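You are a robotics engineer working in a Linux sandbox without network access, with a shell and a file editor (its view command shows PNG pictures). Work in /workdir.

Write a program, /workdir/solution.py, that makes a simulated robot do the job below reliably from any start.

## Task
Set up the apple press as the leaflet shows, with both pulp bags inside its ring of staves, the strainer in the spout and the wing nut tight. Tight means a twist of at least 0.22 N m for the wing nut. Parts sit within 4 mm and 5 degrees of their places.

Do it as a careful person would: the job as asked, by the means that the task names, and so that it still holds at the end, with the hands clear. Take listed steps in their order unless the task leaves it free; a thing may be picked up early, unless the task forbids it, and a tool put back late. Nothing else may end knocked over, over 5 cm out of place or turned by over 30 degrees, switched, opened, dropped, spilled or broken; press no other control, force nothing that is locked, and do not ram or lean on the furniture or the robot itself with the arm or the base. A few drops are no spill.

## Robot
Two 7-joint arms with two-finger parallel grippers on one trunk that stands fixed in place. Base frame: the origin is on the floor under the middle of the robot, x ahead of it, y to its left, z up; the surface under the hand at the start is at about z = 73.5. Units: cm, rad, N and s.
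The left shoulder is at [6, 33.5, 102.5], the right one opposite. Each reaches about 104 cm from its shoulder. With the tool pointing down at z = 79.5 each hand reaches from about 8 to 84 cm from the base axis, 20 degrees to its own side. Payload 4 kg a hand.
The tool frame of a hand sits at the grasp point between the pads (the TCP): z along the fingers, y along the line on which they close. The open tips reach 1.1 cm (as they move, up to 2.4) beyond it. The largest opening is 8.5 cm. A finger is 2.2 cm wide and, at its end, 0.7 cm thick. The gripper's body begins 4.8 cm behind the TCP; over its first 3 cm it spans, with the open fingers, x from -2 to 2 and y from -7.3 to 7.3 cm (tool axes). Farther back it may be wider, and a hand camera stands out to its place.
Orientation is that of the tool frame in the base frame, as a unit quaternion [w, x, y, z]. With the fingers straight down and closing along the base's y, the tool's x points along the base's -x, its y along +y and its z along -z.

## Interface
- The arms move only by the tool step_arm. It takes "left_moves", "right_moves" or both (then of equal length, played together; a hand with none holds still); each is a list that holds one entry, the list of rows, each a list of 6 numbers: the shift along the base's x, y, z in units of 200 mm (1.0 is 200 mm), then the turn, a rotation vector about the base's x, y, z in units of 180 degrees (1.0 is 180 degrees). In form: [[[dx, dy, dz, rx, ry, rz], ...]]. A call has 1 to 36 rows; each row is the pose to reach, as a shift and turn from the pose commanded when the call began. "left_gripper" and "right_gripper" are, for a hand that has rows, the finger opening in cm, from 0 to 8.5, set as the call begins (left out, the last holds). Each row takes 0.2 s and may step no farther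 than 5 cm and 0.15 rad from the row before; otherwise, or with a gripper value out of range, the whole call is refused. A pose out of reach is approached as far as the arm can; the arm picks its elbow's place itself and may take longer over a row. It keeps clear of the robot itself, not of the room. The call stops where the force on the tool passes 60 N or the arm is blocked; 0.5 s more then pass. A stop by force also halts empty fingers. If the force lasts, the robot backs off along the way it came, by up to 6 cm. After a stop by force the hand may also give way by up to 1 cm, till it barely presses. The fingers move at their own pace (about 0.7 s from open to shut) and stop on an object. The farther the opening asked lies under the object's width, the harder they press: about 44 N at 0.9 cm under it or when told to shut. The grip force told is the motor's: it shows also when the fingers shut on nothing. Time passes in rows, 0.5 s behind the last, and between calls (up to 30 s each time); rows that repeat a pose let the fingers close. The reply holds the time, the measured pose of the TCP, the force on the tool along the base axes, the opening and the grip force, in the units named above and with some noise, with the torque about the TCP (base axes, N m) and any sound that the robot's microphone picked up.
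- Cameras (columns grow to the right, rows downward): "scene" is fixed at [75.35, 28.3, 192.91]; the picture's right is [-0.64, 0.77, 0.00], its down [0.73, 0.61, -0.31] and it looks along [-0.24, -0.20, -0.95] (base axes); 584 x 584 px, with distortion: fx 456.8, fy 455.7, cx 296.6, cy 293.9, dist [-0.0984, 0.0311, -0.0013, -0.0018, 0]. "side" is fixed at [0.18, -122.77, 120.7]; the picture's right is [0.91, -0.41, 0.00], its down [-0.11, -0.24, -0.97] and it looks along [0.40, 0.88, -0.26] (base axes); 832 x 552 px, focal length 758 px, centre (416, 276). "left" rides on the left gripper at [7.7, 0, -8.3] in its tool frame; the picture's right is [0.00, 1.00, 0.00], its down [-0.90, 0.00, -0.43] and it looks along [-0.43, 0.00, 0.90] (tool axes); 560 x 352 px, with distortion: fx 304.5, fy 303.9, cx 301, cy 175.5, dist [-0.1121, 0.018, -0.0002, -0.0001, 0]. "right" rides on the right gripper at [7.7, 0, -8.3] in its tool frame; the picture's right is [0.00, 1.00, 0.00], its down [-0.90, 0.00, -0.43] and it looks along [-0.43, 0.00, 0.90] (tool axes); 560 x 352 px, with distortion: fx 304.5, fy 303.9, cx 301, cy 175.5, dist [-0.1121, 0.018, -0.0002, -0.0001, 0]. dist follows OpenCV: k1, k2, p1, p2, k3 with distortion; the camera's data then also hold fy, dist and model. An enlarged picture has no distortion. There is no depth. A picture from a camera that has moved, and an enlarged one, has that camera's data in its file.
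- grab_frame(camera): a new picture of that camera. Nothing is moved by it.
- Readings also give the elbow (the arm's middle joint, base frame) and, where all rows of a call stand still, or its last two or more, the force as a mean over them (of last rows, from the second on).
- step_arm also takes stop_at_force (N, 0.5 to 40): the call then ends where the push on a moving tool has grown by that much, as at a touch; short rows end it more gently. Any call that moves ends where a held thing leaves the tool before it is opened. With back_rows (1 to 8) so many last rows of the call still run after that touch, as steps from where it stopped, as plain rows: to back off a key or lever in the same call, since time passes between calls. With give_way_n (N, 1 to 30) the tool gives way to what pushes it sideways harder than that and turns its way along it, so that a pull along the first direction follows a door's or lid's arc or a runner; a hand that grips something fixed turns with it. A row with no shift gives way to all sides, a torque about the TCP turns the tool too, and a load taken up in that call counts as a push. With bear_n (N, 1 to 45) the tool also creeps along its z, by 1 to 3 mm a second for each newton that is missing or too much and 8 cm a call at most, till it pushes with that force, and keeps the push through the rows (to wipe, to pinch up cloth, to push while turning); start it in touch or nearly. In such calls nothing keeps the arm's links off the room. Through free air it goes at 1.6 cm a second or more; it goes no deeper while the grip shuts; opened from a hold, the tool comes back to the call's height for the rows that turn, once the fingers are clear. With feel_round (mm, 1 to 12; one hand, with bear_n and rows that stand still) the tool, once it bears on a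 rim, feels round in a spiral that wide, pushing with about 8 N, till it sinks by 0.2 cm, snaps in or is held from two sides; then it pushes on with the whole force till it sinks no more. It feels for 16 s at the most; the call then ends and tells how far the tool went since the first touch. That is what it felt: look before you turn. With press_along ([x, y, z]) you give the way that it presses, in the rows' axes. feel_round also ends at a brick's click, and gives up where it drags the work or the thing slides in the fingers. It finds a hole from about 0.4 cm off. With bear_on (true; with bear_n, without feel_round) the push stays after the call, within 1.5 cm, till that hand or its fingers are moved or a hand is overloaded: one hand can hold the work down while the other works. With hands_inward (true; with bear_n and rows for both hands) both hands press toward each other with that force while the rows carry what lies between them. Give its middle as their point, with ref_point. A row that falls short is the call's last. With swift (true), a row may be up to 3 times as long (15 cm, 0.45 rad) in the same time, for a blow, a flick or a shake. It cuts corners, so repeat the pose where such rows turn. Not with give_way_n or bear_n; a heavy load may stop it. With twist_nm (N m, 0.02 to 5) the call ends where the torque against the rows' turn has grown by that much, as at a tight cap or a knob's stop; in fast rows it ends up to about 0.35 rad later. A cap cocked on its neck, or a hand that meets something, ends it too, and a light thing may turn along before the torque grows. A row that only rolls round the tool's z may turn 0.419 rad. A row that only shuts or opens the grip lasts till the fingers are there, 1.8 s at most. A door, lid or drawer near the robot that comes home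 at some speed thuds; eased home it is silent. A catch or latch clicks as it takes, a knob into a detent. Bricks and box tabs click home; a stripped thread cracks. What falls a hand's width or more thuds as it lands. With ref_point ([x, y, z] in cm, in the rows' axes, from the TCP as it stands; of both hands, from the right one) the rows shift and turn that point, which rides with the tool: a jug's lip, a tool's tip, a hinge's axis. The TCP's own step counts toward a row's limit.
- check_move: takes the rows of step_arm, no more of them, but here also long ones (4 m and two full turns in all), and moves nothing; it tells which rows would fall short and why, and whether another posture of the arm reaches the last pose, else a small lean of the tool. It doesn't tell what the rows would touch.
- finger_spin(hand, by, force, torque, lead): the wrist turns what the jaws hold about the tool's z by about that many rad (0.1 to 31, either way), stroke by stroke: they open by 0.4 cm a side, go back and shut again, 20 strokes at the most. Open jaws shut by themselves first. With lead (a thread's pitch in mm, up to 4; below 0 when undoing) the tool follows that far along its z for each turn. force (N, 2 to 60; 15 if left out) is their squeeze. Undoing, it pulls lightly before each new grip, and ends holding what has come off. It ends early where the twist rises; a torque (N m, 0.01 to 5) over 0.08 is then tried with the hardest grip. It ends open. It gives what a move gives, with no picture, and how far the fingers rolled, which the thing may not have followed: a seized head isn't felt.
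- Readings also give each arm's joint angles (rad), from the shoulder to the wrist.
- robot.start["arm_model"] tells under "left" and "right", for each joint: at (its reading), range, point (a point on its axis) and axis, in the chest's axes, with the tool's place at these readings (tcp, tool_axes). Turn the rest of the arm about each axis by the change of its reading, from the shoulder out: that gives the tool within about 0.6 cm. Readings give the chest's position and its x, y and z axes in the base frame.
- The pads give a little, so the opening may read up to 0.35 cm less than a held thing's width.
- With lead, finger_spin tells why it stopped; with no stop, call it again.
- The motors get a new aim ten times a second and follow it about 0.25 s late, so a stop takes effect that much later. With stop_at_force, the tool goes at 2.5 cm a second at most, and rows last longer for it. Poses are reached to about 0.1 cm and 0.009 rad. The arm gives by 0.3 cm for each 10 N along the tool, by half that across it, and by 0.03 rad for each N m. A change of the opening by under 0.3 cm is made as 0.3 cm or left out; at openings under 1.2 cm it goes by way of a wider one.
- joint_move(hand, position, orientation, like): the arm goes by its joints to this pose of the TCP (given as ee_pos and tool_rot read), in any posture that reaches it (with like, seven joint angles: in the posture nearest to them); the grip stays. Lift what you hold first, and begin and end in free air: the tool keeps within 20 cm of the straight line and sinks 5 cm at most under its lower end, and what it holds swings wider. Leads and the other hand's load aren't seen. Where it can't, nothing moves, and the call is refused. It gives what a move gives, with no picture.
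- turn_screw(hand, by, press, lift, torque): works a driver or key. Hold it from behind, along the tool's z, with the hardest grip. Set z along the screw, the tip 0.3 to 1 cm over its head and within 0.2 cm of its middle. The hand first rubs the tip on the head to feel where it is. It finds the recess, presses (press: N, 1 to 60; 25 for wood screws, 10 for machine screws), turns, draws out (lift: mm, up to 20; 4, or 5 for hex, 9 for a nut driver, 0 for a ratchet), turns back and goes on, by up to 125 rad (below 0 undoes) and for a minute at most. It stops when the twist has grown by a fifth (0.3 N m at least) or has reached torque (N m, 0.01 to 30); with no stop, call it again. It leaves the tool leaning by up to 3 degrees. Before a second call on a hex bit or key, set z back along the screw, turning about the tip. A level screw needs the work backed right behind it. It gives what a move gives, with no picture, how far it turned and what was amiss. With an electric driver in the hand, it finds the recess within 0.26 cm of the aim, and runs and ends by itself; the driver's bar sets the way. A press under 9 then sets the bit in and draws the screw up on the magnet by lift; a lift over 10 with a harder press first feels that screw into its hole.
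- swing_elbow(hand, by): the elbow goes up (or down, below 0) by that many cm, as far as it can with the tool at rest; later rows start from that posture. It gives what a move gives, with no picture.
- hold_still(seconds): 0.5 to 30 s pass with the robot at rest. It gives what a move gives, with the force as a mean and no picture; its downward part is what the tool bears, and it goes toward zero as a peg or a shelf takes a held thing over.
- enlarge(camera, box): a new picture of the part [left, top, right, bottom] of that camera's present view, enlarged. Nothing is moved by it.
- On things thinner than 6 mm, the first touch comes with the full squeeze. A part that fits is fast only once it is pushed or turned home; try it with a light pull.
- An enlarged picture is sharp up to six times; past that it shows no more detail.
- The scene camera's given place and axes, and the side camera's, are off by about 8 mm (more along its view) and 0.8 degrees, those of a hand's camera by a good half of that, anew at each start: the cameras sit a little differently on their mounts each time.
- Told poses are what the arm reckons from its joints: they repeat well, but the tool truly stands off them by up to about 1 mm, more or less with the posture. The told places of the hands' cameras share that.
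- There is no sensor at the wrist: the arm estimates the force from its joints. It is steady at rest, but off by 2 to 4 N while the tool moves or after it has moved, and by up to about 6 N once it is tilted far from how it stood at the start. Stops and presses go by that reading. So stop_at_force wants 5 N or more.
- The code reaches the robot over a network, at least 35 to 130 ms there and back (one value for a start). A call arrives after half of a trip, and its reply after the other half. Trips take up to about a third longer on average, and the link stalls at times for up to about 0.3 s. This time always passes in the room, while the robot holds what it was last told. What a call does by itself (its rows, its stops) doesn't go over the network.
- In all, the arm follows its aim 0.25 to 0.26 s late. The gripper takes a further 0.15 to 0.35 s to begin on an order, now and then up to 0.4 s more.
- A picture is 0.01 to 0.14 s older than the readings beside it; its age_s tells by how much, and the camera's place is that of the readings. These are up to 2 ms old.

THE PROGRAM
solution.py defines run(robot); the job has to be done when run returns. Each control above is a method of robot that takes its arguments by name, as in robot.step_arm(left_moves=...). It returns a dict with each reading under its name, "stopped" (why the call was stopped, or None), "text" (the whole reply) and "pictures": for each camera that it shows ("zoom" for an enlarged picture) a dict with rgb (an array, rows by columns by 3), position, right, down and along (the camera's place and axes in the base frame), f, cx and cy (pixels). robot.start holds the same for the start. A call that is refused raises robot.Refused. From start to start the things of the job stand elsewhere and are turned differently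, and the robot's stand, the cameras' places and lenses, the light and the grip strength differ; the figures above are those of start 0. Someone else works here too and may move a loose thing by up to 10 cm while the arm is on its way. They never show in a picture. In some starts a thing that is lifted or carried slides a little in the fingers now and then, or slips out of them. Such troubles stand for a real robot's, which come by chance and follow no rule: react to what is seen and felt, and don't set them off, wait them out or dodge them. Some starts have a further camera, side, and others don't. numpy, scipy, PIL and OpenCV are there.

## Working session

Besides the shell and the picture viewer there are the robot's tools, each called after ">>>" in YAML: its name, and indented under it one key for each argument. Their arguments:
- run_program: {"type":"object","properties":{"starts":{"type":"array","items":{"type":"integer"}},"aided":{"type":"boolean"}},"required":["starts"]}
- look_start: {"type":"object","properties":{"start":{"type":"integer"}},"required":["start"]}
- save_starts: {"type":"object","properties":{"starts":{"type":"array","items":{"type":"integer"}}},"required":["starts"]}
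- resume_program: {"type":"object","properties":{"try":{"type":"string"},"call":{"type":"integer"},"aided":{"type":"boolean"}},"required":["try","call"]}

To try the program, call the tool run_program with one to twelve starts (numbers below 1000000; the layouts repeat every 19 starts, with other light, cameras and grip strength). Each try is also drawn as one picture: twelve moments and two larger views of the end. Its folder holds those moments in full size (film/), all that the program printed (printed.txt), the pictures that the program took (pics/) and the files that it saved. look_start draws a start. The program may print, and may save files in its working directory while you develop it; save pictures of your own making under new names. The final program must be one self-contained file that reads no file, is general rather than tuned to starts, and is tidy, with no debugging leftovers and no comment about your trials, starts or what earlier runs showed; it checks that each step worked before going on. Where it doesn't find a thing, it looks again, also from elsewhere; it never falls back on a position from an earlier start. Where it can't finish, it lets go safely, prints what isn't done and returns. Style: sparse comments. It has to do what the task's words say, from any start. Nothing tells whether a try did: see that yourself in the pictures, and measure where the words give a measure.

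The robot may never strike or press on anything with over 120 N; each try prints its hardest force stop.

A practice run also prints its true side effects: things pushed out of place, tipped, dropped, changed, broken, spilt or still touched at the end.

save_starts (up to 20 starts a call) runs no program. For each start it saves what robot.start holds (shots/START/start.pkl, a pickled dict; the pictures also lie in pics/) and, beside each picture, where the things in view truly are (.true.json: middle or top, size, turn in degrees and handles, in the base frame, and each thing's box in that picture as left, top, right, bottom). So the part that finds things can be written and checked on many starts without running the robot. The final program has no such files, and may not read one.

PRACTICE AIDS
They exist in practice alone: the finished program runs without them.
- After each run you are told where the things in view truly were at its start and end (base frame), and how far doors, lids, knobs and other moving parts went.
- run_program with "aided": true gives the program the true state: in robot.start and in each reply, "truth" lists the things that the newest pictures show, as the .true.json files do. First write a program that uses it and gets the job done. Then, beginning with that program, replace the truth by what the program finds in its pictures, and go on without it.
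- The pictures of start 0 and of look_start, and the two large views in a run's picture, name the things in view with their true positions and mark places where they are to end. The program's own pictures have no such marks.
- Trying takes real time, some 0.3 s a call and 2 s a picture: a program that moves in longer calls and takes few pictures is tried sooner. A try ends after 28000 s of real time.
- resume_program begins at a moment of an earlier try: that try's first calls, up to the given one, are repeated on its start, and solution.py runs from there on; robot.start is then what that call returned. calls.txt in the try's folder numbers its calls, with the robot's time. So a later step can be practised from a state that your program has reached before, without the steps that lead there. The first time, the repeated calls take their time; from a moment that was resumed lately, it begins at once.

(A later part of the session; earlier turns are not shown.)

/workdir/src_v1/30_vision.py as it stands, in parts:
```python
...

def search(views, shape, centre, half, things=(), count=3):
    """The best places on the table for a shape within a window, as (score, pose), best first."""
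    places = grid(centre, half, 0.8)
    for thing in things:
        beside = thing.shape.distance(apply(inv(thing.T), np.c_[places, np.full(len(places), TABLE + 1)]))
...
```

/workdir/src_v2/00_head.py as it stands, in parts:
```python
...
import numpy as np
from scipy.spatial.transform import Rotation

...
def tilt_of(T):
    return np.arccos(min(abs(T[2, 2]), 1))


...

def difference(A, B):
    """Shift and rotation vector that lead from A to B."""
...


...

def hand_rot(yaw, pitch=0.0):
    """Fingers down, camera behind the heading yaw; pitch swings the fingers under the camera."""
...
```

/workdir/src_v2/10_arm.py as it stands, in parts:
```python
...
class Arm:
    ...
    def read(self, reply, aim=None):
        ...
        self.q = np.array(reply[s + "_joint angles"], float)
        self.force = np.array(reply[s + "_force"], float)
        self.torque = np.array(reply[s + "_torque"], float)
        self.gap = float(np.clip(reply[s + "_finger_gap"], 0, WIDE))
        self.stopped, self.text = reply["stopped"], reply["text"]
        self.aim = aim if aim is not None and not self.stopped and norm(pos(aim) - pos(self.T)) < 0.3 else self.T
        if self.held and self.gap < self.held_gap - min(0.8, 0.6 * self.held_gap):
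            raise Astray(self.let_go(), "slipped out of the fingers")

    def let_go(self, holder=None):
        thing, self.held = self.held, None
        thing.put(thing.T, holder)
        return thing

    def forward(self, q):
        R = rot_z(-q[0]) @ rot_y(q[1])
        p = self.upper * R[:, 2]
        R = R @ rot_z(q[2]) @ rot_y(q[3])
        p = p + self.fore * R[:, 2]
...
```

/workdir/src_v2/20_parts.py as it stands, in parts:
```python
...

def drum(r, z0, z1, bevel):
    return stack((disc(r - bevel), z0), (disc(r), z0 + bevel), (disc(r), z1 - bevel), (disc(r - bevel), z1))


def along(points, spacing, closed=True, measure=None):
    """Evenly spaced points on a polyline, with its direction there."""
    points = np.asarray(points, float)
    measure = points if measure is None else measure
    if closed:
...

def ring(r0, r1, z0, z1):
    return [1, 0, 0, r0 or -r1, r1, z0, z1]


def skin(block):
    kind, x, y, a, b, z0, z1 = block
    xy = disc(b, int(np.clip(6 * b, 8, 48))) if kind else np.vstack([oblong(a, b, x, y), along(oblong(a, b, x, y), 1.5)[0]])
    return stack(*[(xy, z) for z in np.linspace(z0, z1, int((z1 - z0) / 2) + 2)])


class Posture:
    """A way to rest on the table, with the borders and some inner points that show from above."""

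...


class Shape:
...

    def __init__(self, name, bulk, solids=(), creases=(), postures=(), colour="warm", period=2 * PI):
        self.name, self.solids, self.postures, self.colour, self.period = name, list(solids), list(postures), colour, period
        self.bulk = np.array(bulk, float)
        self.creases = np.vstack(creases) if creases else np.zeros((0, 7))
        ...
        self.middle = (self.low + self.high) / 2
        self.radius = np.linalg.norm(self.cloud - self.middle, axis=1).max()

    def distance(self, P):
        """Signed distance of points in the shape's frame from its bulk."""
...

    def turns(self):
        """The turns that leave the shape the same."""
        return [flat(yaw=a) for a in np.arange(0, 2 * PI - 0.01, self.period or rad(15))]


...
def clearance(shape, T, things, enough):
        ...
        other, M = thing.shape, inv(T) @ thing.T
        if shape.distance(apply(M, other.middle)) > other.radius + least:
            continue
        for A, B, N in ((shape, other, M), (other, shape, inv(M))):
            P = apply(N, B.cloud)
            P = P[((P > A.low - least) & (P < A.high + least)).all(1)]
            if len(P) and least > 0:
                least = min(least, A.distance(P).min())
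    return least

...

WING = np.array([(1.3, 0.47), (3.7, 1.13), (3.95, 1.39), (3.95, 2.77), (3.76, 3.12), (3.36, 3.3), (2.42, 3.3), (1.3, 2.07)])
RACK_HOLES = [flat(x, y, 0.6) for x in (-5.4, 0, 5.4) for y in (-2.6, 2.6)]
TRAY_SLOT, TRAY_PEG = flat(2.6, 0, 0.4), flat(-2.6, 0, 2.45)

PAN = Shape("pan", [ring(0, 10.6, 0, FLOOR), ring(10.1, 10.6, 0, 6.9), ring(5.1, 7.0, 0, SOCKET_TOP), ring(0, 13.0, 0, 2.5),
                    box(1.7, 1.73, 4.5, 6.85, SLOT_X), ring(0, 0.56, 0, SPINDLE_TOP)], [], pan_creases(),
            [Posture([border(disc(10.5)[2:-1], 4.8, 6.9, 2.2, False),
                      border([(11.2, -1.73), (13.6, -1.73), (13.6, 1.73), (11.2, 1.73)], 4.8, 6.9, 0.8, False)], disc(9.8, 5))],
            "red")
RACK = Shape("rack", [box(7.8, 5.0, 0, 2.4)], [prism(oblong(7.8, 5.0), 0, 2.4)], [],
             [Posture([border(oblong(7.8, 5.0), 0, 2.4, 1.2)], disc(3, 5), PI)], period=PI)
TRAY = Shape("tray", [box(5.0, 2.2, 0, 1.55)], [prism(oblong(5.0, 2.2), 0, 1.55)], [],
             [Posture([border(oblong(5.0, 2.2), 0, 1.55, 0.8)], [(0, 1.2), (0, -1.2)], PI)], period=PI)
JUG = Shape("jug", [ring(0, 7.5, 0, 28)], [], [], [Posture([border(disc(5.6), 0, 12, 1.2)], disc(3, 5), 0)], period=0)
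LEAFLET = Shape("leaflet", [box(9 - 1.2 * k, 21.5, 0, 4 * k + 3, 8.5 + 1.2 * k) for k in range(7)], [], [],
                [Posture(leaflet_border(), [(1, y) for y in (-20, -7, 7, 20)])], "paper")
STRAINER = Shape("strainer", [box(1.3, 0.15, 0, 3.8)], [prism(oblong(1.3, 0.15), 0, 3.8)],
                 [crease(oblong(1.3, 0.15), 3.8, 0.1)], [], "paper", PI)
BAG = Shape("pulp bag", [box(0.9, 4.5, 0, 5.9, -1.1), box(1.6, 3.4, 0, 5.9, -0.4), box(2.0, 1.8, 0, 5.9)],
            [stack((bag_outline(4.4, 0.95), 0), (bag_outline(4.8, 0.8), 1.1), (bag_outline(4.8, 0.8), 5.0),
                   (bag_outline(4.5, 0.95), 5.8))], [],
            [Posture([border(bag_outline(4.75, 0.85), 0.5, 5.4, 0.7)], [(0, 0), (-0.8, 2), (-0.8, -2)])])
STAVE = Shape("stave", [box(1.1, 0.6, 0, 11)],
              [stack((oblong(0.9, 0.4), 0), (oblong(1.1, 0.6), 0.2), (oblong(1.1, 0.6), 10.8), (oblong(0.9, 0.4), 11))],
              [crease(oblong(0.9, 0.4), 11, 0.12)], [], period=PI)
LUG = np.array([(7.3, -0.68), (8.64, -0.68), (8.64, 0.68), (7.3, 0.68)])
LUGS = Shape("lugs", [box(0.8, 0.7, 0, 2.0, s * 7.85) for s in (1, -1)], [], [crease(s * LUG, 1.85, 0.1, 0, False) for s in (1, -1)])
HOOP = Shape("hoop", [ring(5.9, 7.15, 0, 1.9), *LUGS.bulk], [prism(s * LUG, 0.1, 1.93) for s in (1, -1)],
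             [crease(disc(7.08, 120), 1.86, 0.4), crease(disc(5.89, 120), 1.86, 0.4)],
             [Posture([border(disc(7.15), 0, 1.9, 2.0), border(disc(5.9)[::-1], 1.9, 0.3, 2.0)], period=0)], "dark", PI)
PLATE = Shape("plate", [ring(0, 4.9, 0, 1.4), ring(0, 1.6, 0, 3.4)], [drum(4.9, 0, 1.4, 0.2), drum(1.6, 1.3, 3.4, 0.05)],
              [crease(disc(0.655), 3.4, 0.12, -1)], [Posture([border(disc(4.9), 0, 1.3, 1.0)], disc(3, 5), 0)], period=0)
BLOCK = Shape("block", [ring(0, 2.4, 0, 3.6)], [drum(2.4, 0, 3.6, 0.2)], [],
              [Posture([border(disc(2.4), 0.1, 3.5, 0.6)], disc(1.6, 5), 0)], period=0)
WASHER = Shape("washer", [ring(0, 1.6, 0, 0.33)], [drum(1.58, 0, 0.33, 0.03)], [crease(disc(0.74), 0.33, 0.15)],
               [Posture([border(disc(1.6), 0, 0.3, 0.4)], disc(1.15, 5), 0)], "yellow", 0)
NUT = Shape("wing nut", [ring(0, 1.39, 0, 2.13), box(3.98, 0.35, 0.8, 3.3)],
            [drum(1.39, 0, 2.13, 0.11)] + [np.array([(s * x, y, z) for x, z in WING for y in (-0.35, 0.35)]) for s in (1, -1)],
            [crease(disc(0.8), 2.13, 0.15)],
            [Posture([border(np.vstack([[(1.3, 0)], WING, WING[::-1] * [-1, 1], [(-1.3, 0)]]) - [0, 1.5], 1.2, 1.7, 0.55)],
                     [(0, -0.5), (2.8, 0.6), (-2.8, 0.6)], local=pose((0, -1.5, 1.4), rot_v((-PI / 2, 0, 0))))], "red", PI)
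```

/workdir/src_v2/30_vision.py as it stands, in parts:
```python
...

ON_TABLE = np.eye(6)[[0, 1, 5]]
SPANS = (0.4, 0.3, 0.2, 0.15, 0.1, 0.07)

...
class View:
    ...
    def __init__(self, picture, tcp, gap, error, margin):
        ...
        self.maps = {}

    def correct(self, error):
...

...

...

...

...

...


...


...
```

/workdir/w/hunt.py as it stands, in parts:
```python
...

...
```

View /workdir/w/a.png

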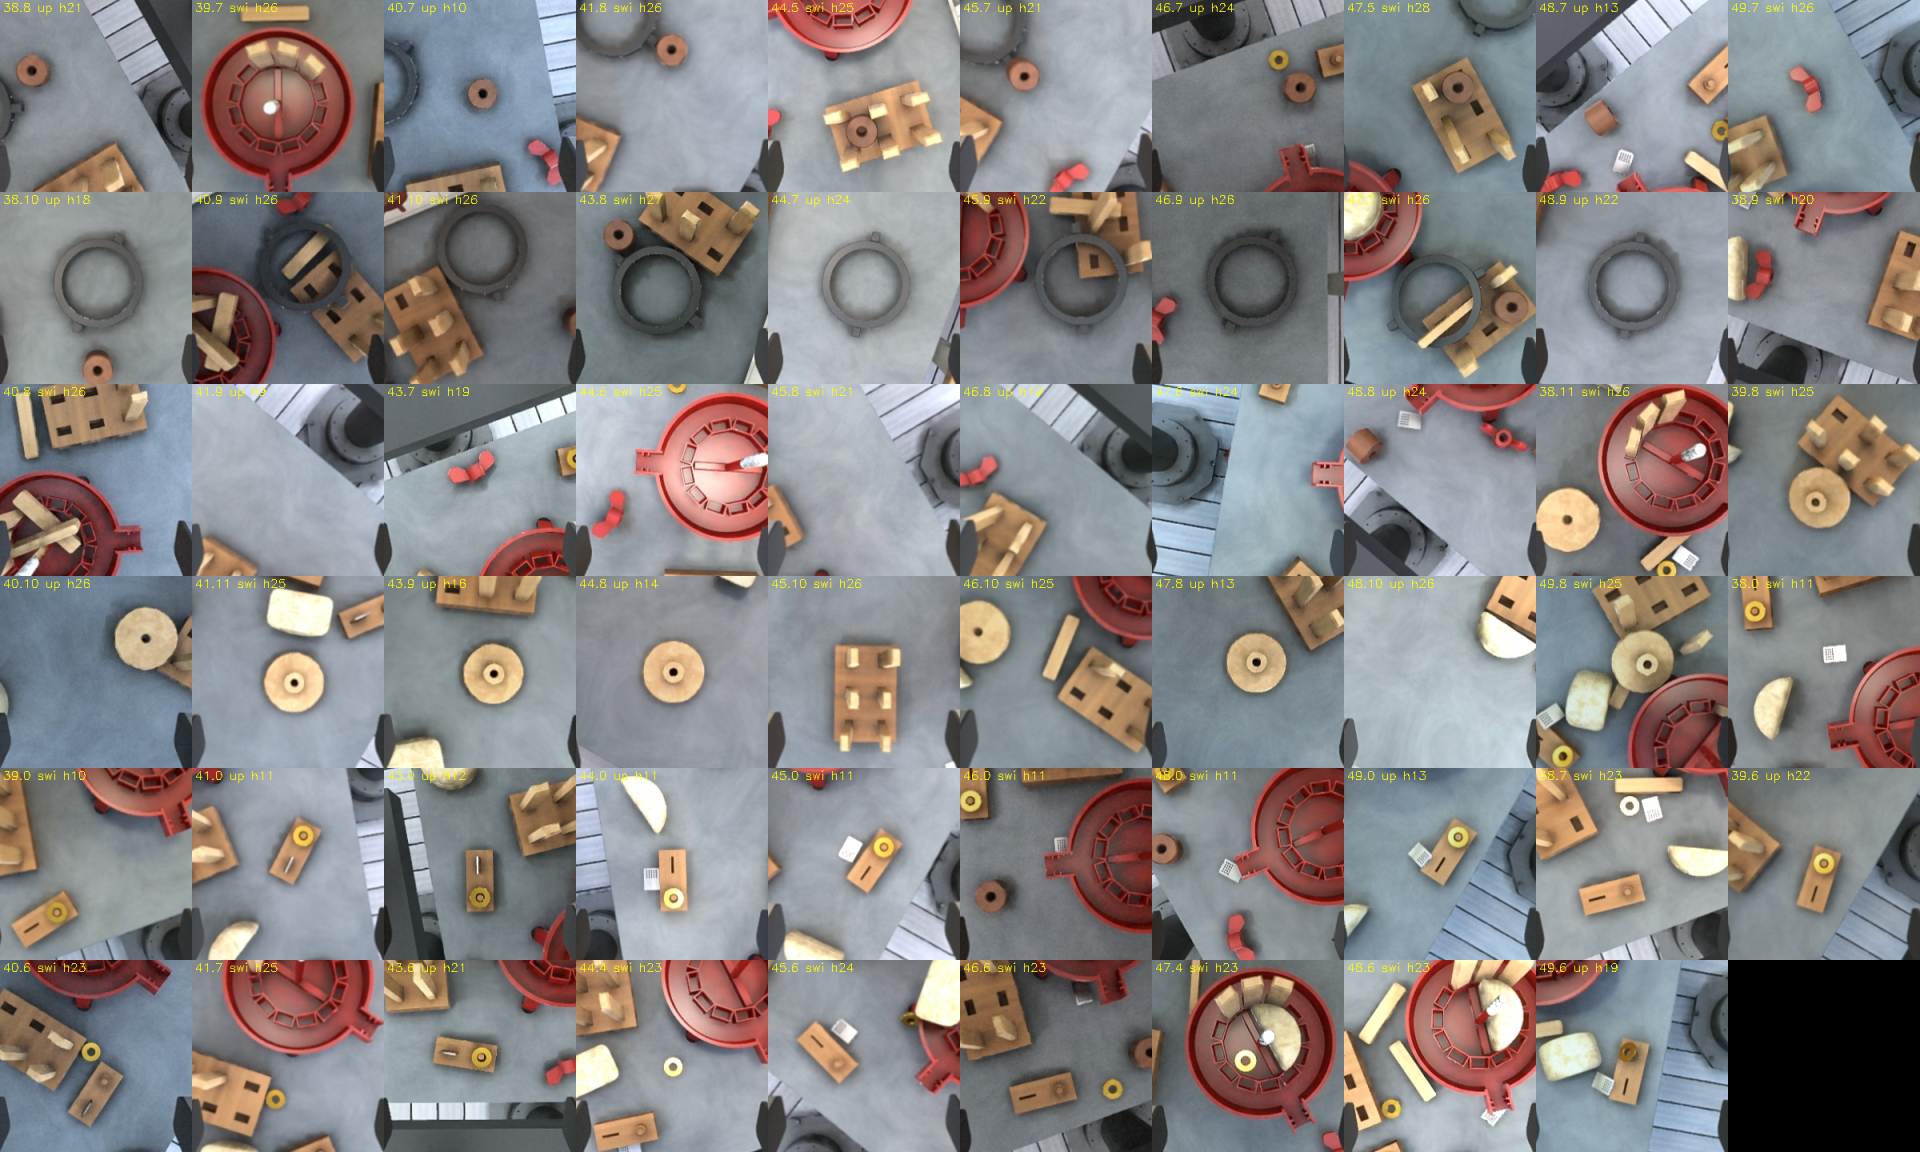

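```bash
cd /workdir && python - <<'E'
import re
def sub(f,a,b,n=1):
    s=open(f).read(); assert s.count(a)>=1,(f,a); open(f,'w').write(s.replace(a,b) if n==0 else s.replace(a,b,n))
f='src/00_head.py'
sub(f,"from scipy.spatial.transform","from scipy.spatial import ConvexHull\nfrom scipy.spatial.transform")
sub(f,"return np.arccos(min(abs(T[2, 2]), 1))","return np.arccos(np.clip(T[2, 2], -1, 1))")
sub(f,'''def difference(A, B):''','''def twisted(T, twist, point):
    return shifted(turned(T, twist[3:], point), twist[:3])


def difference(A, B):''')
sub(f,'''def hand_rot(''','''def grid(centre, half, step):
    half = np.broadcast_to(half, 2)
    return np.array(list(itertools.product(*[c + np.arange(-h, h + 1e-6, step) for c, h in zip(centre[:2], half)])))


def hand_rot(''')
s=open(f).read().rstrip('\n')+'\n'; open(f,'w').write(s)

f='src/10_arm.py'
sub(f,'''        if self.held and self.gap < self.held_gap - min(0.8, 0.6 * self.held_gap):
            raise Astray(self.let_go(), "slipped out of the fingers")

    def let_go(self, holder=None):
        thing, self.held = self.held, None
        thing.put(thing.T, holder)
        return thing
''','''        if self.held and self.gap < self.held_gap - min(0.8, 0.6 * self.held_gap):
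            raise Astray(self.let_go(), "slipped out of the fingers")

    def let_go(self):
        thing, self.held = self.held, None
        thing.put(thing.T, None)
        return thing

    def expect(self, T):
        if norm(pos(T) - pos(self.T)) > 1.5:
            raise Trouble("the %s arm was held up" % self.side)
''')
sub(f,'''        self.stopped, self.text = reply["stopped"], reply["text"]
''','''        self.stopped = reply["stopped"]
''')
sub(f,'''        self.force = np.array(reply[s + "_force"], float)
''','')

f='src/20_parts.py'
sub(f,'''def ring(r0, r1, z0, z1):
    return [1, 0, 0, r0 or -r1, r1, z0, z1]''','''def ring(r0, r1, z0, z1, x=0.0, y=0.0):
    return [1, x, y, r0 or -r1, r1, z0, z1]''')
sub(f,'''    xy = disc(b, int(np.clip(6 * b, 8, 48))) if kind else np.vstack([oblong(a, b, x, y), along(oblong(a, b, x, y), 1.5)[0]])
    return stack(*[(xy, z) for z''','''    xy = disc(b, 4 * int(np.clip(1.5 * b, 2, 12))) if kind else np.vstack([oblong(a, b), along(oblong(a, b), 1.5)[0]])
    return stack(*[(xy + [x, y], z) for z''')
sub(f,'''def drum(r, z0, z1, bevel):
    return stack((disc(r - bevel), z0), (disc(r), z0 + bevel), (disc(r), z1 - bevel), (disc(r - bevel), z1))
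''','''def drum(r, z0, z1, bevel):
    return stack((disc(r - bevel), z0), (disc(r), z0 + bevel), (disc(r), z1 - bevel), (disc(r - bevel), z1))


def bar(hx, hy, height, bevel):
    end, side = oblong(hx - bevel, hy - bevel), oblong(hx, hy)
    return stack((end, 0), (side, bevel), (side, height - bevel), (end, height))
''')
sub(f,'''    """A way to rest on the table, with the borders and some inner points that show from above."""''','''    """How a thing rests on the table: the borders and some inner points that show from above."""''')
sub(f,'''    def __init__(self, name, bulk, solids=(), creases=(), postures=(), colour="warm", period=2 * PI):
        self.name, self.solids, self.postures, self.colour, self.period = name, list(solids), list(postures), colour, period
''','''    def __init__(self, name, bulk, solids=(), creases=(), posture=None, colour="warm", period=2 * PI, reversible=False):
        self.name, self.solids, self.posture, self.colour = name, list(solids), posture, colour
        self.period, self.reversible = period, reversible
''')
sub(f,'''        self.radius = np.linalg.norm(self.cloud - self.middle, axis=1).max()
''','''        self.radius = np.linalg.norm(self.cloud - self.middle, axis=1).max()
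        self.flip = pose(self.high[2] * UP, np.diag([1.0, -1.0, -1.0]))
''')
sub(f,'''    def turns(self):
        """The turns that leave the shape the same."""
        return [flat(yaw=a) for a in np.arange(0, 2 * PI - 0.01, self.period or rad(15))]
''','''    def likes(self, T):
        """The poses in which the shape looks the same as at T."""
        return [P @ S for P in (T, T @ self.flip)[:1 + self.reversible] for S in spins(self.period)]

    def head_up(self, T):
        return T @ self.flip if self.reversible and T[2, 2] < 0 else T

    def foot(self, T):
        """The height of the lowest point over the table."""
        return apply(T, self.cloud)[:, 2].min() - TABLE
''')
sub(f,'''class Posture:''','''def spins(period):
    return [flat(yaw=a) for a in np.arange(0, 2 * PI - 0.01, period or rad(15))]


class Posture:''')
sub(f,'''            if len(P) and least > 0:
''','''            if len(P):
''')
sub(f,'''        if shape.distance(apply(M, other.middle)) > other.radius + least:
            continue''','''        if least < -1 or shape.distance(apply(M, other.middle)) > other.radius + least:
            continue''')
sub(f,'''P = P[((P > A.low - least) & (P < A.high + least)).all(1)]''','''P = P[(abs(P - A.middle) < A.high - A.middle + least).all(1)]''')
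s=open(f).read()
i=s.index("WING = np.array")
s=s[:i]+'''WING = np.array([(1.3, 0.47), (3.7, 1.13), (3.95, 1.39), (3.95, 2.77), (3.76, 3.12), (3.36, 3.3), (2.42, 3.3), (1.3, 2.07)])
LUG = np.array([(7.3, -0.68), (8.64, -0.68), (8.64, 0.68), (7.3, 0.68)])
BAG_LAYERS = [(4.35, 1.07, 0), (4.78, 0.77, 0.88), (4.88, 0.8, 2.2)]
RACK_HOLES = list(itertools.product((-5.4, 0, 5.4), (-2.6, 2.6)))
LYING = rot_v((-PI / 2, 0, 0))

PAN = Shape("pan", [ring(0, 10.4, 4.3, FLOOR), ring(10.1, 10.6, FLOOR, 6.9), ring(5.1, 7.0, FLOOR, SOCKET_TOP),
                    box(1.7, 1.73, 4.5, 6.85, SLOT_X), ring(0, 0.6, FLOOR, SPINDLE_TOP), box(5.0, 0.6, FLOOR, 5.7)]
            + [ring(0, 1.3, 0, 4.3, x, y) for x, y in disc(-10, 3)], [], pan_creases(),
            Posture([border(disc(10.5)[2:-1], 4.8, 6.9, 2.2, False),
                     border([(11.2, -1.73), (13.6, -1.73), (13.6, 1.73), (11.2, 1.73)], 4.8, 6.9, 0.8, False)], disc(9.8, 5)),
            "red")
SPINDLE = Shape("spindle", [ring(0, 0.6, 17, SPINDLE_TOP)], [drum(0.6, 17, SPINDLE_TOP, 0.09)],
                [crease(disc(0.51), SPINDLE_TOP, 0.08)], period=0)
RACK = Shape("rack", [box(7.8, 5.0, 0, 2.4)], [prism(oblong(7.8, 5.0), 0, 2.4)],
             [crease(oblong(1.18, 0.68, x, y), 2.4, 0.35, -1) for x, y in RACK_HOLES],
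             Posture([border(oblong(7.8, 5.0), 0, 2.4, 1.2)], disc(3, 5), PI), period=PI)
TRAY = Shape("tray", [box(5.0, 2.25, 0, 1.55)], [prism(oblong(5.0, 2.25), 0, 1.55)], [],
             Posture([border(oblong(5.0, 2.2), 0, 1.55, 0.8)], [(0, 1.2), (0, -1.2)], PI), period=PI)
JUG = Shape("jug", [ring(0, 7.5, 0, 28)], [], [], Posture([border(disc(5.6), 0, 12, 1.2)], disc(3, 5), 0), period=0)
LEAFLET = Shape("leaflet", [box(9 - 1.2 * k, 21.5, 0, 4 * k + 3, 8.5 + 1.2 * k) for k in range(7)], [], [],
                Posture(leaflet_border(), [(1, y) for y in (-20, -7, 7, 20)]), "paper")
STRAINER = Shape("strainer", [box(1.3, 0.15, 0, 3.8)], [bar(1.3, 0.155, 3.8, 0.045)], [crease(oblong(1.255, 0.11), 3.8, 0.08)],
                 period=PI)
BAG = Shape("pulp bag", [box(0.9, 4.5, 0, 6, -1.1), box(1.6, 3.4, 0, 6, -0.4), box(2.0, 1.8, 0, 6)],
            [stack(*[(bag_outline(r, x), h) for r, x, z in BAG_LAYERS for h in (z, 6 - z)])], [],
            Posture([border(bag_outline(4.75, 0.85), 0.5, 5.4, 0.7)], [(0, 0), (-0.8, 2), (-0.8, -2)]), reversible=True)
STAVE = Shape("stave", [box(1.1, 0.6, 0, 11)], [bar(1.1, 0.6, 11, 0.2)], [crease(oblong(0.9, 0.4), 11, 0.12)],
              period=PI, reversible=True)
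LUGS = Shape("lugs", [box(0.8, 0.7, 0, 2.0, s * 7.85) for s in (1, -1)], [], [crease(s * LUG, 1.85, 0.1, 0, False) for s in (1, -1)])
HOOP = Shape("hoop", [ring(5.9, 7.15, 0, 1.9), *LUGS.bulk], [prism(s * LUG, 0.1, 1.93) for s in (1, -1)],
             [crease(disc(7.08, 120), 1.86, 0.4), crease(disc(5.89, 120), 1.86, 0.4)],
             Posture([border(disc(7.15), 0, 1.9, 2.0), border(disc(5.9)[::-1], 1.9, 0.3, 2.0)], period=0), "dark", PI)
PLATE = Shape("plate", [ring(0, 4.9, 0, 1.4), ring(0, 1.6, 0, 3.4)], [drum(4.9, 0, 1.4, 0.2), drum(1.6, 1.3, 3.4, 0.05)],
              [crease(disc(0.655), 3.4, 0.12, -1)], Posture([border(disc(4.9), 0, 1.3, 1.0)], disc(3, 5), 0), period=0)
BLOCK = Shape("block", [ring(0, 2.4, 0, 3.6)], [drum(2.4, 0, 3.6, 0.2)], [],
              Posture([border(disc(2.4), 0.1, 3.5, 0.6)], disc(1.6, 5), 0), period=0, reversible=True)
WASHER = Shape("washer", [ring(0, 1.6, 0, 0.4)], [drum(1.61, 0, 0.4, 0.05)],
               [crease(disc(0.735), 0.4, 0.08), crease(disc(1.56), 0.4, 0.15)], period=0, reversible=True)
NUT = Shape("wing nut", [ring(0, 1.39, 0, 2.13), box(3.98, 0.35, 0.8, 3.3)],
            [drum(1.39, 0, 2.13, 0.11)] + [np.array([(s * x, y, z) for x, z in WING for y in (-0.35, 0.35)]) for s in (1, -1)],
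            [crease(disc(0.8), 2.13, 0.15)],
            Posture([border(np.vstack([[(1.3, 0)], WING, WING[::-1] * [-1, 1], [(-1.3, 0)]]) - [0, 1.5], 1.2, 1.7, 0.55)],
                    [(0, -0.5), (2.8, 0.6), (-2.8, 0.6)], local=pose((0, -1.5, 1.4), LYING)), "red", PI)

# A place's depth is the way from first touch to home; a part may be let go at the heights in slack.
Place = collections.namedtuple("Place", "shape local depth push landmark slack", defaults=(13, None, (0,)))
PLACES = {
    PAN: [Place(STRAINER, flat(SLOT_X, 0, FLOOR, PI / 2), 1.9, 10, PAN, (0, 0.8)),
          *[Place(BAG, flat(0, s * (BAG_X + 0.05), FLOOR, s * PI / 2), 2.2, 13, PAN) for s in (1, -1)],
          *[Place(STAVE, flat(yaw=a) @ flat(RING_R, 0, FLOOR, PI / 2), 2.2, 13, PAN) for a in SOCKET_ANGLES],
          Place(HOOP, flat(z=14.4, yaw=PI / 2), 1.6),
          Place(PLATE, flat(z=11.0), 8.7),
          Place(BLOCK, flat(z=14.4), 5.3),
          Place(WASHER, flat(z=18.0), 1.7, 8, SPINDLE, (0.45,)),
          Place(NUT, flat(z=19.38), 0.5, 7, SPINDLE)],
    RACK: [Place(STAVE, flat(x, y, 0.6), 1.8, 10, RACK) for x, y in RACK_HOLES],
    TRAY: [Place(STRAINER, flat(2.5, 0, 0.4), 1.15, 8, TRAY), Place(WASHER, flat(-2.5, 0, 2.4), 0.8, 8, TRAY)],
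}
'''
open(f,'w').write(s)

f='src/30_vision.py'
sub(f,"ON_TABLE = np.eye(6)[[0, 1, 5]]\n","FREE = np.eye(6)\nON_TABLE = FREE[[0, 1, 5]]\n")
sub(f,'''            warm = ramp(r - b - warm0 + 0.15 * ramp(g - light0, 0.2, 0.5) * (g - b - (warm0 - red0) > 0.06), 0.1, 0.22)
            self.maps = dict(warm=warm, red=ramp(r - g - red0, 0.4, 0.6), dark=-g,
                             yellow=ramp(2 * g - r - b, 0.25, 0.5), paper=ramp(np.maximum(r, g) - light0, 0.2, 0.4))''',
'''            bleached = ramp(g - light0, 0.2, 0.5) * (0.15 * (g - b - (warm0 - red0) > 0.06) + 0.3 * (self.img[..., 1] > 245))
            self.maps = dict(warm=ramp(r - b - warm0 + bleached, 0.1, 0.22), red=ramp(r - g - red0, 0.4, 0.6), dark=-g,
                             paper=ramp(np.maximum(r, g) - light0, 0.2, 0.4))''')
sub(f,"        self.maps = {}\n","        self.maps, self.grains = {}, {}\n")
s=open(f).read()
i=s.index("    def grain(self, blur):"); j=s.index("    def hidden(")
s=s[:i]+'''    def grain(self, blur):
        """Sharp edges as vectors of twice their angle, blurred by so many pixels."""
        if not self.grains:
            sharp = np.log(self.img + 20) - cv2.GaussianBlur(np.log(self.img + 20), (0, 0), 2.0)
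            gx, gy = [cv2.Sobel(sharp, cv2.CV_32F, *order, scale=0.125) for order in ((1, 0), (0, 1))]
            xx, yy, xy = (gx * gx).sum(2), (gy * gy).sum(2), (gx * gy).sum(2)
            self.grains[0] = np.dstack([yy - xx, -2 * xy]) / (xx + yy + 6 * np.median(xx + yy) + 1e-5)[..., None]
        blur = round(blur, 1)
        if blur not in self.grains:
            self.grains[blur] = cv2.GaussianBlur(self.grains[0], (0, 0), blur)
        return self.grains[blur]

'''+s[j:]
i=s.index("def fit(views"); j=s.index("def template_scores")
s=s[:i]+'''def fit(views, shape, T, things=(), spans=SPANS, freedom=None, about=None, start=0.0, arm=None):
    """Moves T along the twists in freedom till the shape's edges lie on the pictures' edges.

    The size of a twist tells how likely that move is. With arm, that hand's camera error is fitted too."""
    if freedom is None:
        freedom = ON_TABLE if shape.period or abs(T[2, 2]) < 0.999 else ON_TABLE[:2]
    pivot = apply(T, shape.middle) if about is None else about
    n = len(freedom)
    total = np.zeros(n) + start
    for span in spans:
        twist, rows, offsets = total @ freedom, [], []
        for view in views:
            E = view.edges(shape, twisted(T, twist, pivot), things)
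            if not len(E):
                continue
            m, offset, found = view.match(E, span)
            J = np.c_[m, np.cross(E[:, :3] - pivot - twist[:3], m)] @ freedom.T
            if arm:
                J = np.c_[J, -m @ view.R, -np.cross(E[:, :3] - view.C, m) @ view.R]
            rows.append(J[found])
            offsets.append(offset[found])
        if sum(map(len, rows)) < 12:
            break
        J, e = np.vstack(rows), np.concatenate(offsets)
        x = np.zeros(J.shape[1])
        for _ in range(8):
            w = 1 / (1 + ((e - J @ x) / (0.35 * span)) ** 2) ** 2
            x = np.linalg.solve(J.T @ (J * w[:, None]) + 0.02 * np.eye(len(x)), J.T @ (w * e) - 0.02 * np.r_[total, 0 * x[n:]])
        total += x[:n]
        if arm:
            arm.cam_error = arm.cam_error @ pose(x[n:-3], rot_v(x[-3:]))
            for view in views:
                view.correct(arm.cam_error)
    return twisted(T, total @ freedom, pivot)


def best_of(views, shape, T, poses, things, step):
    """Of poses near T, about step apart, the index of the one whose edges the pictures support most."""
    moves, scores = np.array(poses) @ inv(T), np.zeros(len(poses))
    for view in views:
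        E = view.edges(shape, T, things)
        grain = view.grain(max(0.8, 0.5 * step * view.f / norm(pos(T) - view.C)))
        for i in range(0, len(moves) if len(E) else 0, 500):
            M = moves[i:i + 500]
            P, Q = [X @ M[:, :3, :3].transpose(0, 2, 1) + M[:, None, :3, 3] for X in (E[:, :3], E[:, :3] + 0.01 * E[:, 3:6])]
            scores[i:i + 500] += view.backing(grain, P, view.headings(P, Q)).sum(1)
    return int(scores.argmax())


def evidence(views, shape, T, things):
    """The support for a pose, leaving out the worst of several pictures."""
    return np.mean(sorted(view.support(shape, T, things) for view in views)[len(views) > 2:])


'''+s[j:]
i=s.index("def grid("); j=s.index("def search(")
s=s[:i]+s[j:]
s=s.replace('''def search(views, shape, posture, centre, half, things=(), count=2):
    """The best poses on the table for a shape within a window, as (score, pose)."""
''','''def search(views, shape, centre, half, things=(), count=3):
    """The best poses on the table for a shape within a window, as (score, pose)."""
    posture = shape.posture
''')
s=s.replace("places = places[thing.shape.distance(apply(inv(thing.T), np.c_[places, np.full(len(places), TABLE + 1)])) > 0.7 * inside]",
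"level = TABLE + (FLOOR if thing.shape is PAN else 1)\n        places = places[thing.shape.distance(apply(inv(thing.T), np.c_[places, np.full(len(places), level)])) > 0.7 * inside]")
s=s.replace('''flat(*xy, TABLE, yaw) @ posture.local))
    return out
''','''flat(*xy, TABLE, yaw) @ posture.local))
    return sorted(out, key=lambda o: -o[0])
''')
i=s.index("def hoop_pose")
s=s[:i]+'''def hoop_pose(views, T, things):
    """The hoop near T: first its ring, then its lugs, by their edges alone."""
    poses = [shifted(T, (x, y, 0)) for x, y in grid((0, 0), 2.1, 0.14)]
    T = poses[best_of(views, HOOP, T, poses, things, 0.14)]
    poses = [T @ flat(yaw=a) for a in rad(np.arange(0, 180, 0.7))]
    return poses[best_of(views, LUGS, T, poses, (), 0.14)]


def holes_down(views, T, things):
    """The strainer's pose with its foot at the end where the pictures show its holes."""
    ends = []
    for z in (0.95, 2.85):
        x, z = grid((0, z), (0.9, 0.6), 0.1).T
        P = apply(T, np.c_[x, 0 * x, z])
        busy = [np.linalg.norm(v.look_up(v.grain(0.5), P), axis=1)[v.sees(P) & ~v.hidden(P, things)]
                for v in views if abs(unit(v.C - pos(T)) @ T[:3, 1]) > 0.4]
        ends.append(np.concatenate(busy + [np.full(30, 0.2)]).mean())
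    return T @ STRAINER.flip if ends[1] > ends[0] else T
'''
open(f,'w').write(s)
E
cat > src/35_hunt.py <<'E'


# ---------------------------------------------------------------- finding a part that has fallen

@functools.lru_cache(None)
def wires_of(shape):
    """Points on a shape's sharp edges, from its middle: place, direction and the two faces' normals."""
    out = [np.c_[shape.creases[:, :6], np.tile(UP, (len(shape.creases), 2))]]
    for solid in shape.solids:
        hull = ConvexHull(solid)
        N = hull.equations[:, :3]
        for i, j in itertools.product(range(len(N)), range(3)):
            k = hull.neighbors[i, j]
            if k > i and N[i] @ N[k] < 0.85:
                a, b = solid[np.delete(hull.simplices[i], j)]
                n = int(norm(b - a) / 0.1) + 1
                P = a + np.outer((np.arange(n) + 0.5) / n, b - a)
                out.append(np.c_[P, np.tile(np.r_[unit(b - a), N[i], N[k]], (n, 1))])
    return np.vstack(out) - np.r_[shape.middle, np.zeros(9)]


class Field:
    """The distance from the known things, on a grid over a part of the table."""
    STEP = 0.25

    def __init__(self, centre, half, things):
        self.origin = np.r_[centre[:2] - half, TABLE + 0.1]
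        self.d = np.ones((int(2 * half / self.STEP),) * 2 + (84,), np.float32)
        for thing in things:
            corners, vague = apply(thing.T, thing.shape.cloud), 1.0 * (thing.shape in (LEAFLET, JUG))
            low, high = self.index(corners.min(0) - 2), self.index(corners.max(0) + 2) + 1
            part = self.d[tuple(map(slice, low, high))]
            layer = np.indices((1,) + part.shape[1:])[:, 0].transpose(1, 2, 0) + low
            for i in range(len(part)):
                d = thing.shape.distance(apply(inv(thing.T), self.origin + self.STEP * (layer + [i, 0, 0])))
                part[i] = np.minimum(part[i], np.maximum(d - vague, -0.1) if vague else d)

    def index(self, P):
        return np.clip(np.rint((P - self.origin) / self.STEP).astype(int), 0, np.array(self.d.shape) - 1)

    def at(self, P):
        return self.d[tuple(np.moveaxis(self.index(P), -1, 0))]


def edge_points(views, field, count=1500):
    """Points in free space at which the pictures agree on an edge, and the edges' directions."""
    P = field.origin + field.STEP * np.argwhere(field.d > 0.2)
    strong = [(np.linalg.norm(v.grain(1), axis=2) > 0.2) & (v.blocked == 0) for v in views]
    P = P[sum(v.look_up(s, P).astype(int) for v, s in zip(views, strong)) >= min(3, len(views))]
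    scatter = 0
    for v in views:
        g = v.look_up(v.grain(1), P)
        a = 0.5 * np.arctan2(g[:, 1], g[:, 0])
        n = np.cross(np.c_[np.cos(a), np.sin(a)] @ v.R[:, :2].T, P - v.C)
        n *= np.sqrt(np.linalg.norm(g, axis=1) / (n * n).sum(1))[:, None]
        scatter = scatter + n[:, :, None] * n[:, None]
    D = np.linalg.eigh(scatter)[1][:, :, 0]
    merit = sum(np.minimum(0.5, v.backing(v.grain(1), P + t * D, v.headings(P, P + 0.01 * D)))
                for v in views for t in (-0.6, -0.3, 0, 0.3, 0.6))
    best = spread(P, merit, 1.5, 6)[:count]
    return P[best], D[best]


def spread(P, merit, size, each):
    """The indices of the best points, with only so many in each cube of a size."""
    taken, chosen = collections.Counter(), []
    for i in np.argsort(-merit)[:20000]:
        cube = tuple(P[i] // size)
        taken[cube] += 1
        if taken[cube] <= each:
            chosen.append(i)
    return np.array(chosen, int)


def random_frames(D, rng):
    """Rotations whose x lies along D."""
    Y = np.cross(D, rng.normal(size=D.shape))
    Y /= np.linalg.norm(Y, axis=1)[:, None]
    return np.stack([D, Y, np.cross(D, Y)], axis=2)


def wire_scores(views, field, wires, blur, p, R):
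    """How well the pictures back the wires at each pose; a part neither floats nor lies in other things."""
    scores = []
    for i in range(0, len(p), 2000):
        P, D, A, B = [wires[:, k:k + 3] @ R[i:i + 2000].transpose(0, 2, 1) for k in (0, 3, 6, 9)]
        P = P + p[i:i + 2000, None]
        room, height = field.at(P), P[..., 2] - TABLE
        total = -8 * (np.maximum(0, -0.15 - room) + np.maximum(0, -0.1 - height))
        for v in views:
            facing = np.maximum(((v.C - P) * A).sum(2), ((v.C - P) * B).sum(2)) > 0
            total = total + facing * ((room > 0.1) * v.backing(v.grain(blur), P, v.headings(P, P + 0.01 * D)) - 0.03)
        scores.append(total.mean(1) - 0.2 * np.clip(np.minimum(room, height).min(1) - 0.3, 0, 1))
    return np.concatenate(scores)


def hunt(views, shape, centre, half, things, count=6, tries=120000):
    """Likely poses of a part that may lie any way round: its edges are laid on those seen, then refined."""
    rng, field, W = np.random.default_rng(0), Field(centre, half, things), wires_of(shape)
    seeds, ways = edge_points(views, field)
    if not len(seeds):
        return []
    i, j = rng.integers(len(seeds), size=tries), rng.integers(len(W), size=tries)
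    R = random_frames(ways[i] * rng.choice([-1, 1], (tries, 1)), rng) @ random_frames(W[j, 3:6], rng).transpose(0, 2, 1)
    p = seeds[i] - (R @ W[j, :3, None])[..., 0]
    for blur, keep, each, points in ((2.5, 500, 12, 40), (2.5, 160, 6, 90), (1.8, 70, 4, 150), (1.2, 30, 3, 200)):
        score = functools.partial(wire_scores, views, field, W[rng.permutation(len(W))[:points]], blur)
        s = score(p, R)
        best = spread(p, s, 2.0, each)[:keep]
        p, R, s = p[best], R[best], s[best]
        for _ in range(40):
            step = 0.12 * blur * rng.random((len(p), 1))
            turn = step * rng.normal(size=p.shape) * rng.choice([0.3, 1, 3], step.shape) / shape.radius
            q, S = p + step * rng.normal(size=p.shape), Rotation.from_rotvec(turn).as_matrix() @ R
            t = score(q, S)
            p[t > s], R[t > s], s = q[t > s], S[t > s], np.maximum(s, t)
    return [shape.head_up(pose(p[k] - R[k] @ shape.middle, R[k])) for k in spread(p, s, 0.7, 1)[:count]]


def fit_freely(views, shape, T, things):
    """Fits all six ways; a part that then lies about flat on the table is taken to do so."""
    T = fit(views, shape, T, things, SPANS[1:], FREE)
    axis = max(np.vstack([T[:3, :3].T, -T[:3, :3].T]), key=lambda a: a[2])
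    if axis[2] > np.cos(0.04 + 0.15 / shape.radius) and shape.foot(T) < 0.3:
        T = turned(T, np.cross(axis, UP), apply(T, shape.middle))
        T = fit(views, shape, raised(T, -shape.foot(T)), things, SPANS[3:])
    return shape.head_up(T)
E
python - <<'E'
import re
s=open('/workdir/src/50_scene.py').read()
s=re.sub(r'CONTENTS = .*\n','',s); open('/workdir/src/50_scene.py','w').write(s)
E
cat > w/h1.py <<'E'
from drops import *
ims=[]
names=sys.argv[2:]
for dr in sorted(alldrops(),key=lambda d:d["shape"]):
    tag='%s.%d'%(dr['run'],dr['k'])
    if dr['shape'] in names or tag in names:
        vs=[dr['V'](i) for i in dr['pics']]; sh=dr['sh']; t0=time.time(); th=dr['th']
        out=[]
        for h in th:
            for pl in PLACES.get(h.shape,()):
                T=h.T@pl.local
                if pl.shape is sh and not any(t.shape is sh and norm(pos(t.T)-pos(T))<1 for t in th) and evidence(vs,sh,T,th)>.1:
                    T=fit(vs,sh,T,th); out.append((evidence(vs,sh,T,th)+.08,T,'site'))
        if not(out and max(o[0] for o in out)>.75):
          for T in hunt(vs,sh,apply(dr['last'],sh.middle),22,th):
            if sh is HOOP: T=hoop_pose(vs,T,th)
            T=fit_freely(vs,sh,T,th); out.append((evidence(vs,sh,T,th),T,'hunt'))
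        out.sort(key=lambda o:-o[0]); s,T,kind=out[0]; m=apply(T,sh.middle)
        tr=[norm(np.array(t['centre'])-m) for t in dr['truth'] if sh.name in t['name']]
        other=[o[0] for o in out if norm(apply(o[1],sh.middle)-m)>2]
        print(tag,dr['shape'],'%.0fs'%(time.time()-t0),kind,'%.2f'%s,m.round(1),'tilt %.0f'%np.degrees(tilt_of(T)),'err %.2f'%min(tr) if tr else '','next %.2f'%other[0] if other else '',flush=True)
        if kind=='site' and s>.6: continue
        v=vs[0]; im=crop(v,m if s>.35 else np.r_[apply(dr['last'],sh.middle)[:2],76.5],draw(v,[(sh,T)]),80)
        cv2.putText(im,'%s %.2f'%(tag,s),(3,14),0,.5,(0,255,255),1); ims.append(im)
sheet(ims,10,'/workdir/w/%s.png'%sys.argv[1])
E
cd w && (python h1.py a1 STAVE BAG > h1.txt 2>&1 & python h1.py a2 STRAINER NUT WASHER BLOCK PLATE HOOP > h2.txt 2>&1; wait); grep -v site h1.txt; grep site h1.txt | awk '{printf "%s:%s:%s ",$1,$5,$(NF)}'; echo; cat h2.txt
```

```text
38.2 BAG 14s hunt 0.05 [20.5 59.6 78.1] tilt 69 err 17.52 next 0.05
39.1 BAG 8s hunt 0.95 [77.5 40.7 75.5] tilt 90 err 0.20 next 0.76
40.0 BAG 8s hunt 0.38 [47.1 51.8 75.9] tilt 83 err 0.99 
40.1 BAG 10s hunt 0.02 [14.9 48.6 78.3] tilt 81 err 21.18 next 0.01
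41.1 BAG 9s hunt 0.97 [51.7 40.5 76.3] tilt 77 err 0.86 next 0.27
41.2 BAG 13s hunt 0.97 [72.  49.  75.5] tilt 90 err 0.05 next 0.96
43.1 BAG 14s hunt 0.97 [50.4 67.1 75.5] tilt 90 err 0.13 
44.2 BAG 10s hunt 0.97 [47.6 29.3 75.5] tilt 86 err 0.01 next 0.26
45.1 BAG 15s hunt 0.97 [67.  10.5 82.5] tilt 63 err 0.15 next 0.63
46.1 BAG 8s hunt 0.95 [41.4 39.2 76.5] tilt 0 err 0.03 
48.1 BAG 15s hunt 0.63 [53.1 42.9 76.1] tilt 57 err 0.50 next 0.53
49.1 BAG 18s hunt 0.93 [55.7 25.1 75.7] tilt 84 err 0.60 next 0.70
39.3 STAVE 13s hunt 0.91 [71.3  9.2 74.4] tilt 86 err 0.27 next 0.46
40.2 STAVE 12s hunt 0.90 [53.5  1.3 81.1] tilt 83 err 0.11 next 0.46
40.3 STAVE 10s hunt 0.95 [53.5  1.3 81. ] tilt 84 err 0.08 next 0.77
40.5 STAVE 11s hunt 0.77 [54.2  3.1 82.4] tilt 76 err 0.13 next 0.76
41.5 STAVE 11s hunt 0.90 [54.6  1.8 81.1] tilt 86 err 0.09 next 0.73
41.6 STAVE 11s hunt 0.93 [54.6  1.8 81.2] tilt 86 err 0.14 next 0.91
44.3 STAVE 13s hunt 0.58 [66.2 22.1 80.6] tilt 31 err 0.47 next 0.35
45.2 STAVE 11s hunt 0.89 [ 72.6 -14.9  76.6] tilt 90 err 0.11 next 0.34
46.2 STAVE 10s hunt 0.72 [58.6 -8.3 79. ] tilt 0 err 0.10 next 0.37
46.4 STAVE 19s hunt 0.91 [60.9 19.4 74.2] tilt 89 err 0.14 next 0.67
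47.3 STAVE 10s hunt 0.75 [74.9  5.8 74.6] tilt 90 err 0.18 next 0.66
48.2 STAVE 11s hunt 0.93 [59.3 23.5 74.8] tilt 90 err 0.73 next 0.63
48.3 STAVE 12s hunt 0.92 [48.6 21.9 74.3] tilt 89 err 0.23 next 0.82
48.4 STAVE 11s hunt 0.92 [39.7 43.3 74.2] tilt 88 err 0.18 next 0.85
48.5 STAVE 9s hunt 0.90 [68.  -9.5 74.7] tilt 89 err 0.62 next 0.37
49.2 STAVE 7s hunt 0.66 [85.  28.1 76.4] tilt 70 err 0.28 next 0.25
49.4 STAVE 10s hunt 0.76 [85.  28.2 76.4] tilt 70 err 0.22 next 0.39
49.5 STAVE 10s hunt 0.90 [63.4 22.6 74.2] tilt 89 err 0.28 next 0.73
38.1:0.76:0.61 44.1:0.73:0.67 38.3:0.84:0.41 38.4:0.89:0.78 38.5:0.77:0.40 38.6:0.86:0.85 39.2:0.87:0.42 39.4:0.80:0.67 39.5:0.84:0.76 40.4:0.82:0.40 41.3:0.87:0.31 41.4:0.78:0.73 43.2:0.88:0.36 43.3:0.78:0.34 43.4:0.86:0.78 43.5:0.81:0.67 45.3:0.79:0.29 45.4:0.80:0.32 45.5:0.88:0.77 46.3:0.82:0.34 46.5:0.80:0.29 47.0:0.84:0.06 47.1:0.77:0.32 47.2:0.81:0.34 49.3:0.78:0.36 
38.8 BLOCK 14s hunt 0.93 [ 38.1 -38.1  75.3] tilt 0  next 0.09
39.7 BLOCK 10s hunt 0.31 [55.2  2.2 83.6] tilt 81  next 0.25
40.7 BLOCK 7s hunt 0.90 [ 37.3 -31.9  75.3] tilt 0  next 0.38
41.8 BLOCK 9s hunt 0.95 [ 52.1 -30.4  75.3] tilt 0  next 0.11
44.5 BLOCK 10s hunt 0.83 [ 52.7 -18.9  77.7] tilt 1  next 0.14
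45.7 BLOCK 13s hunt 0.92 [ 62.6 -31.2  76.2] tilt 30  next 0.26
46.7 BLOCK 14s hunt 0.81 [34.9  9.4 75.3] tilt 0  next 0.19
47.5 BLOCK 11s hunt 0.87 [ 56.9 -27.3  77.6] tilt 2  next 0.20
48.7 BLOCK 11s hunt 0.11 [39.8 31.6 76.1] tilt 68  next 0.09
49.7 BLOCK 13s hunt 0.33 [ 38.  -21.8  78.1] tilt 80  next 0.24
38.10 HOOP 10s hunt 0.91 [ 51.7 -38.1  74.5] tilt 0  next 0.21
40.9 HOOP 16s hunt 0.79 [ 53.2 -13.9  75.9] tilt 11  next 0.34
41.10 HOOP 17s hunt 0.36 [75.  -5.9 83. ] tilt 111  next 0.22
43.8 HOOP 12s hunt 0.89 [ 51.2 -18.6  74.5] tilt 0  next 0.41
44.7 HOOP 11s hunt 0.94 [ 54.2 -42.9  74.5] tilt 0  next 0.21
45.9 HOOP 13s hunt 0.90 [ 62.1 -15.4  75.8] tilt 11  next 0.55
46.9 HOOP 9s hunt 0.84 [ 45.8 -45.4  74.5] tilt 0  next 0.16
47.7 HOOP 12s hunt 0.83 [ 53.8 -16.6  76. ] tilt 12  next 0.49
48.9 HOOP 9s hunt 0.90 [ 46.4 -35.6  74.5] tilt 0  next 0.19
38.9 NUT 8s hunt 0.83 [33.8  6.9 75. ] tilt 86  next 0.19
40.8 NUT 12s hunt 0.29 [ 53.8 -12.9  75.3] tilt 71  next 0.29
41.9 NUT 10s hunt 0.35 [ 27.  -16.5  75.4] tilt 121  next 0.33
43.7 NUT 12s hunt 0.72 [23.8  9.6 74.9] tilt 88  next 0.55
44.6 NUT 20s hunt 0.80 [37.1 -7.4 74.8] tilt 84  next 0.30
45.8 NUT 10s hunt 0.17 [ 36.6 -28.2  75. ] tilt 107  next 0.16
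46.8 NUT 10s hunt 0.79 [ 39.7 -30.8  74.9] tilt 84  next 0.27
47.6 NUT 12s hunt 0.40 [55.4 -6.2 82.5] tilt 92  next 0.25
48.8 NUT 9s hunt 0.94 [44.6 -2.2 75.2] tilt 0  next 0.25
38.11 PLATE 10s hunt 0.97 [65.  17.5 75.2] tilt 180  next 0.50
39.8 PLATE 8s hunt 0.98 [55.4 43.1 76.3] tilt 15  next 0.32
40.10 PLATE 7s hunt 0.97 [66.7 25.2 75.1] tilt 176  next 0.59
41.11 PLATE 10s hunt 0.98 [47.  49.9 75.2] tilt 0  next 0.40
43.9 PLATE 7s hunt 0.99 [40.4 51.5 75.2] tilt 0  next 0.70
44.8 PLATE 6s hunt 0.99 [48.1 50.  75.2] tilt 0  next 0.11
45.10 PLATE 7s site 0.50 [68.8  2.7 86.2] tilt 0  next 0.37
46.10 PLATE 7s hunt 0.98 [73.3 24.  75.2] tilt 180  next 0.60
47.8 PLATE 6s hunt 0.99 [67.5 35.9 75.2] tilt 0  next 0.20
48.10 PLATE 6s hunt 0.15 [75.3 72.9 77.5] tilt 127  next 0.13
49.8 PLATE 7s hunt 0.96 [66.1 22.7 76.8] tilt 16  next 0.48
38.0 STRAINER 7s hunt 0.91 [45.3 14.3 73.6] tilt 98 err 0.06 next 0.52
39.0 STRAINER 7s hunt 0.39 [53.6 10.6 82.2] tilt 88 err 101.62 next 0.30
41.0 STRAINER 6s hunt 0.23 [51.6 18.8 80.3] tilt 63 err 19.75 next 0.19
43.0 STRAINER 6s site 0.37 [28.9 30.8 75.8] tilt 0 err 0.14 next 0.25
44.0 STRAINER 6s hunt 0.70 [35.7 23.6 75.9] tilt 104 err 5.65 next 0.46
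45.0 STRAINER 6s hunt 0.87 [54.2 19.1 73.7] tilt 90 err 0.19 next 0.29
46.0 STRAINER 6s hunt 0.24 [35.2 18.5 77. ] tilt 72 err 15.85 next 0.12
48.0 STRAINER 7s hunt 0.38 [51.5 19.7 80.5] tilt 69 err 17.75 next 0.37
49.0 STRAINER 7s site 0.47 [46.4 28.5 75.8] tilt 0 err 3.57 next 0.30
38.7 WASHER 7s hunt 0.99 [46.9 17.5 73.7] tilt 0  next 0.72
39.6 WASHER 0s site 1.07 [38.1 29.  76.1] tilt 0  
40.6 WASHER 7s hunt 0.99 [45.1 20.1 73.7] tilt 0  next 0.51
41.7 WASHER 8s hunt 0.99 [50.8 27.9 73.7] tilt 0  next 0.63
43.6 WASHER 0s site 1.07 [28.  25.6 76.1] tilt 0  
44.4 WASHER 7s hunt 0.99 [43.8 16.3 73.7] tilt 0  next 0.71
45.6 WASHER 7s site 0.67 [49.5 16.5 76.1] tilt 0  next 0.24
46.6 WASHER 7s hunt 0.99 [29.6  8.4 73.7] tilt 0  next 0.56
47.4 WASHER 8s hunt 0.99 [60.5  2.5 78.7] tilt 1  next 0.56
48.6 WASHER 8s hunt 0.99 [43.7 27.4 73.7] tilt 0  next 0.60
49.6 WASHER 7s hunt 0.37 [63.7 24.2 75.6] tilt 68  next 0.36
```

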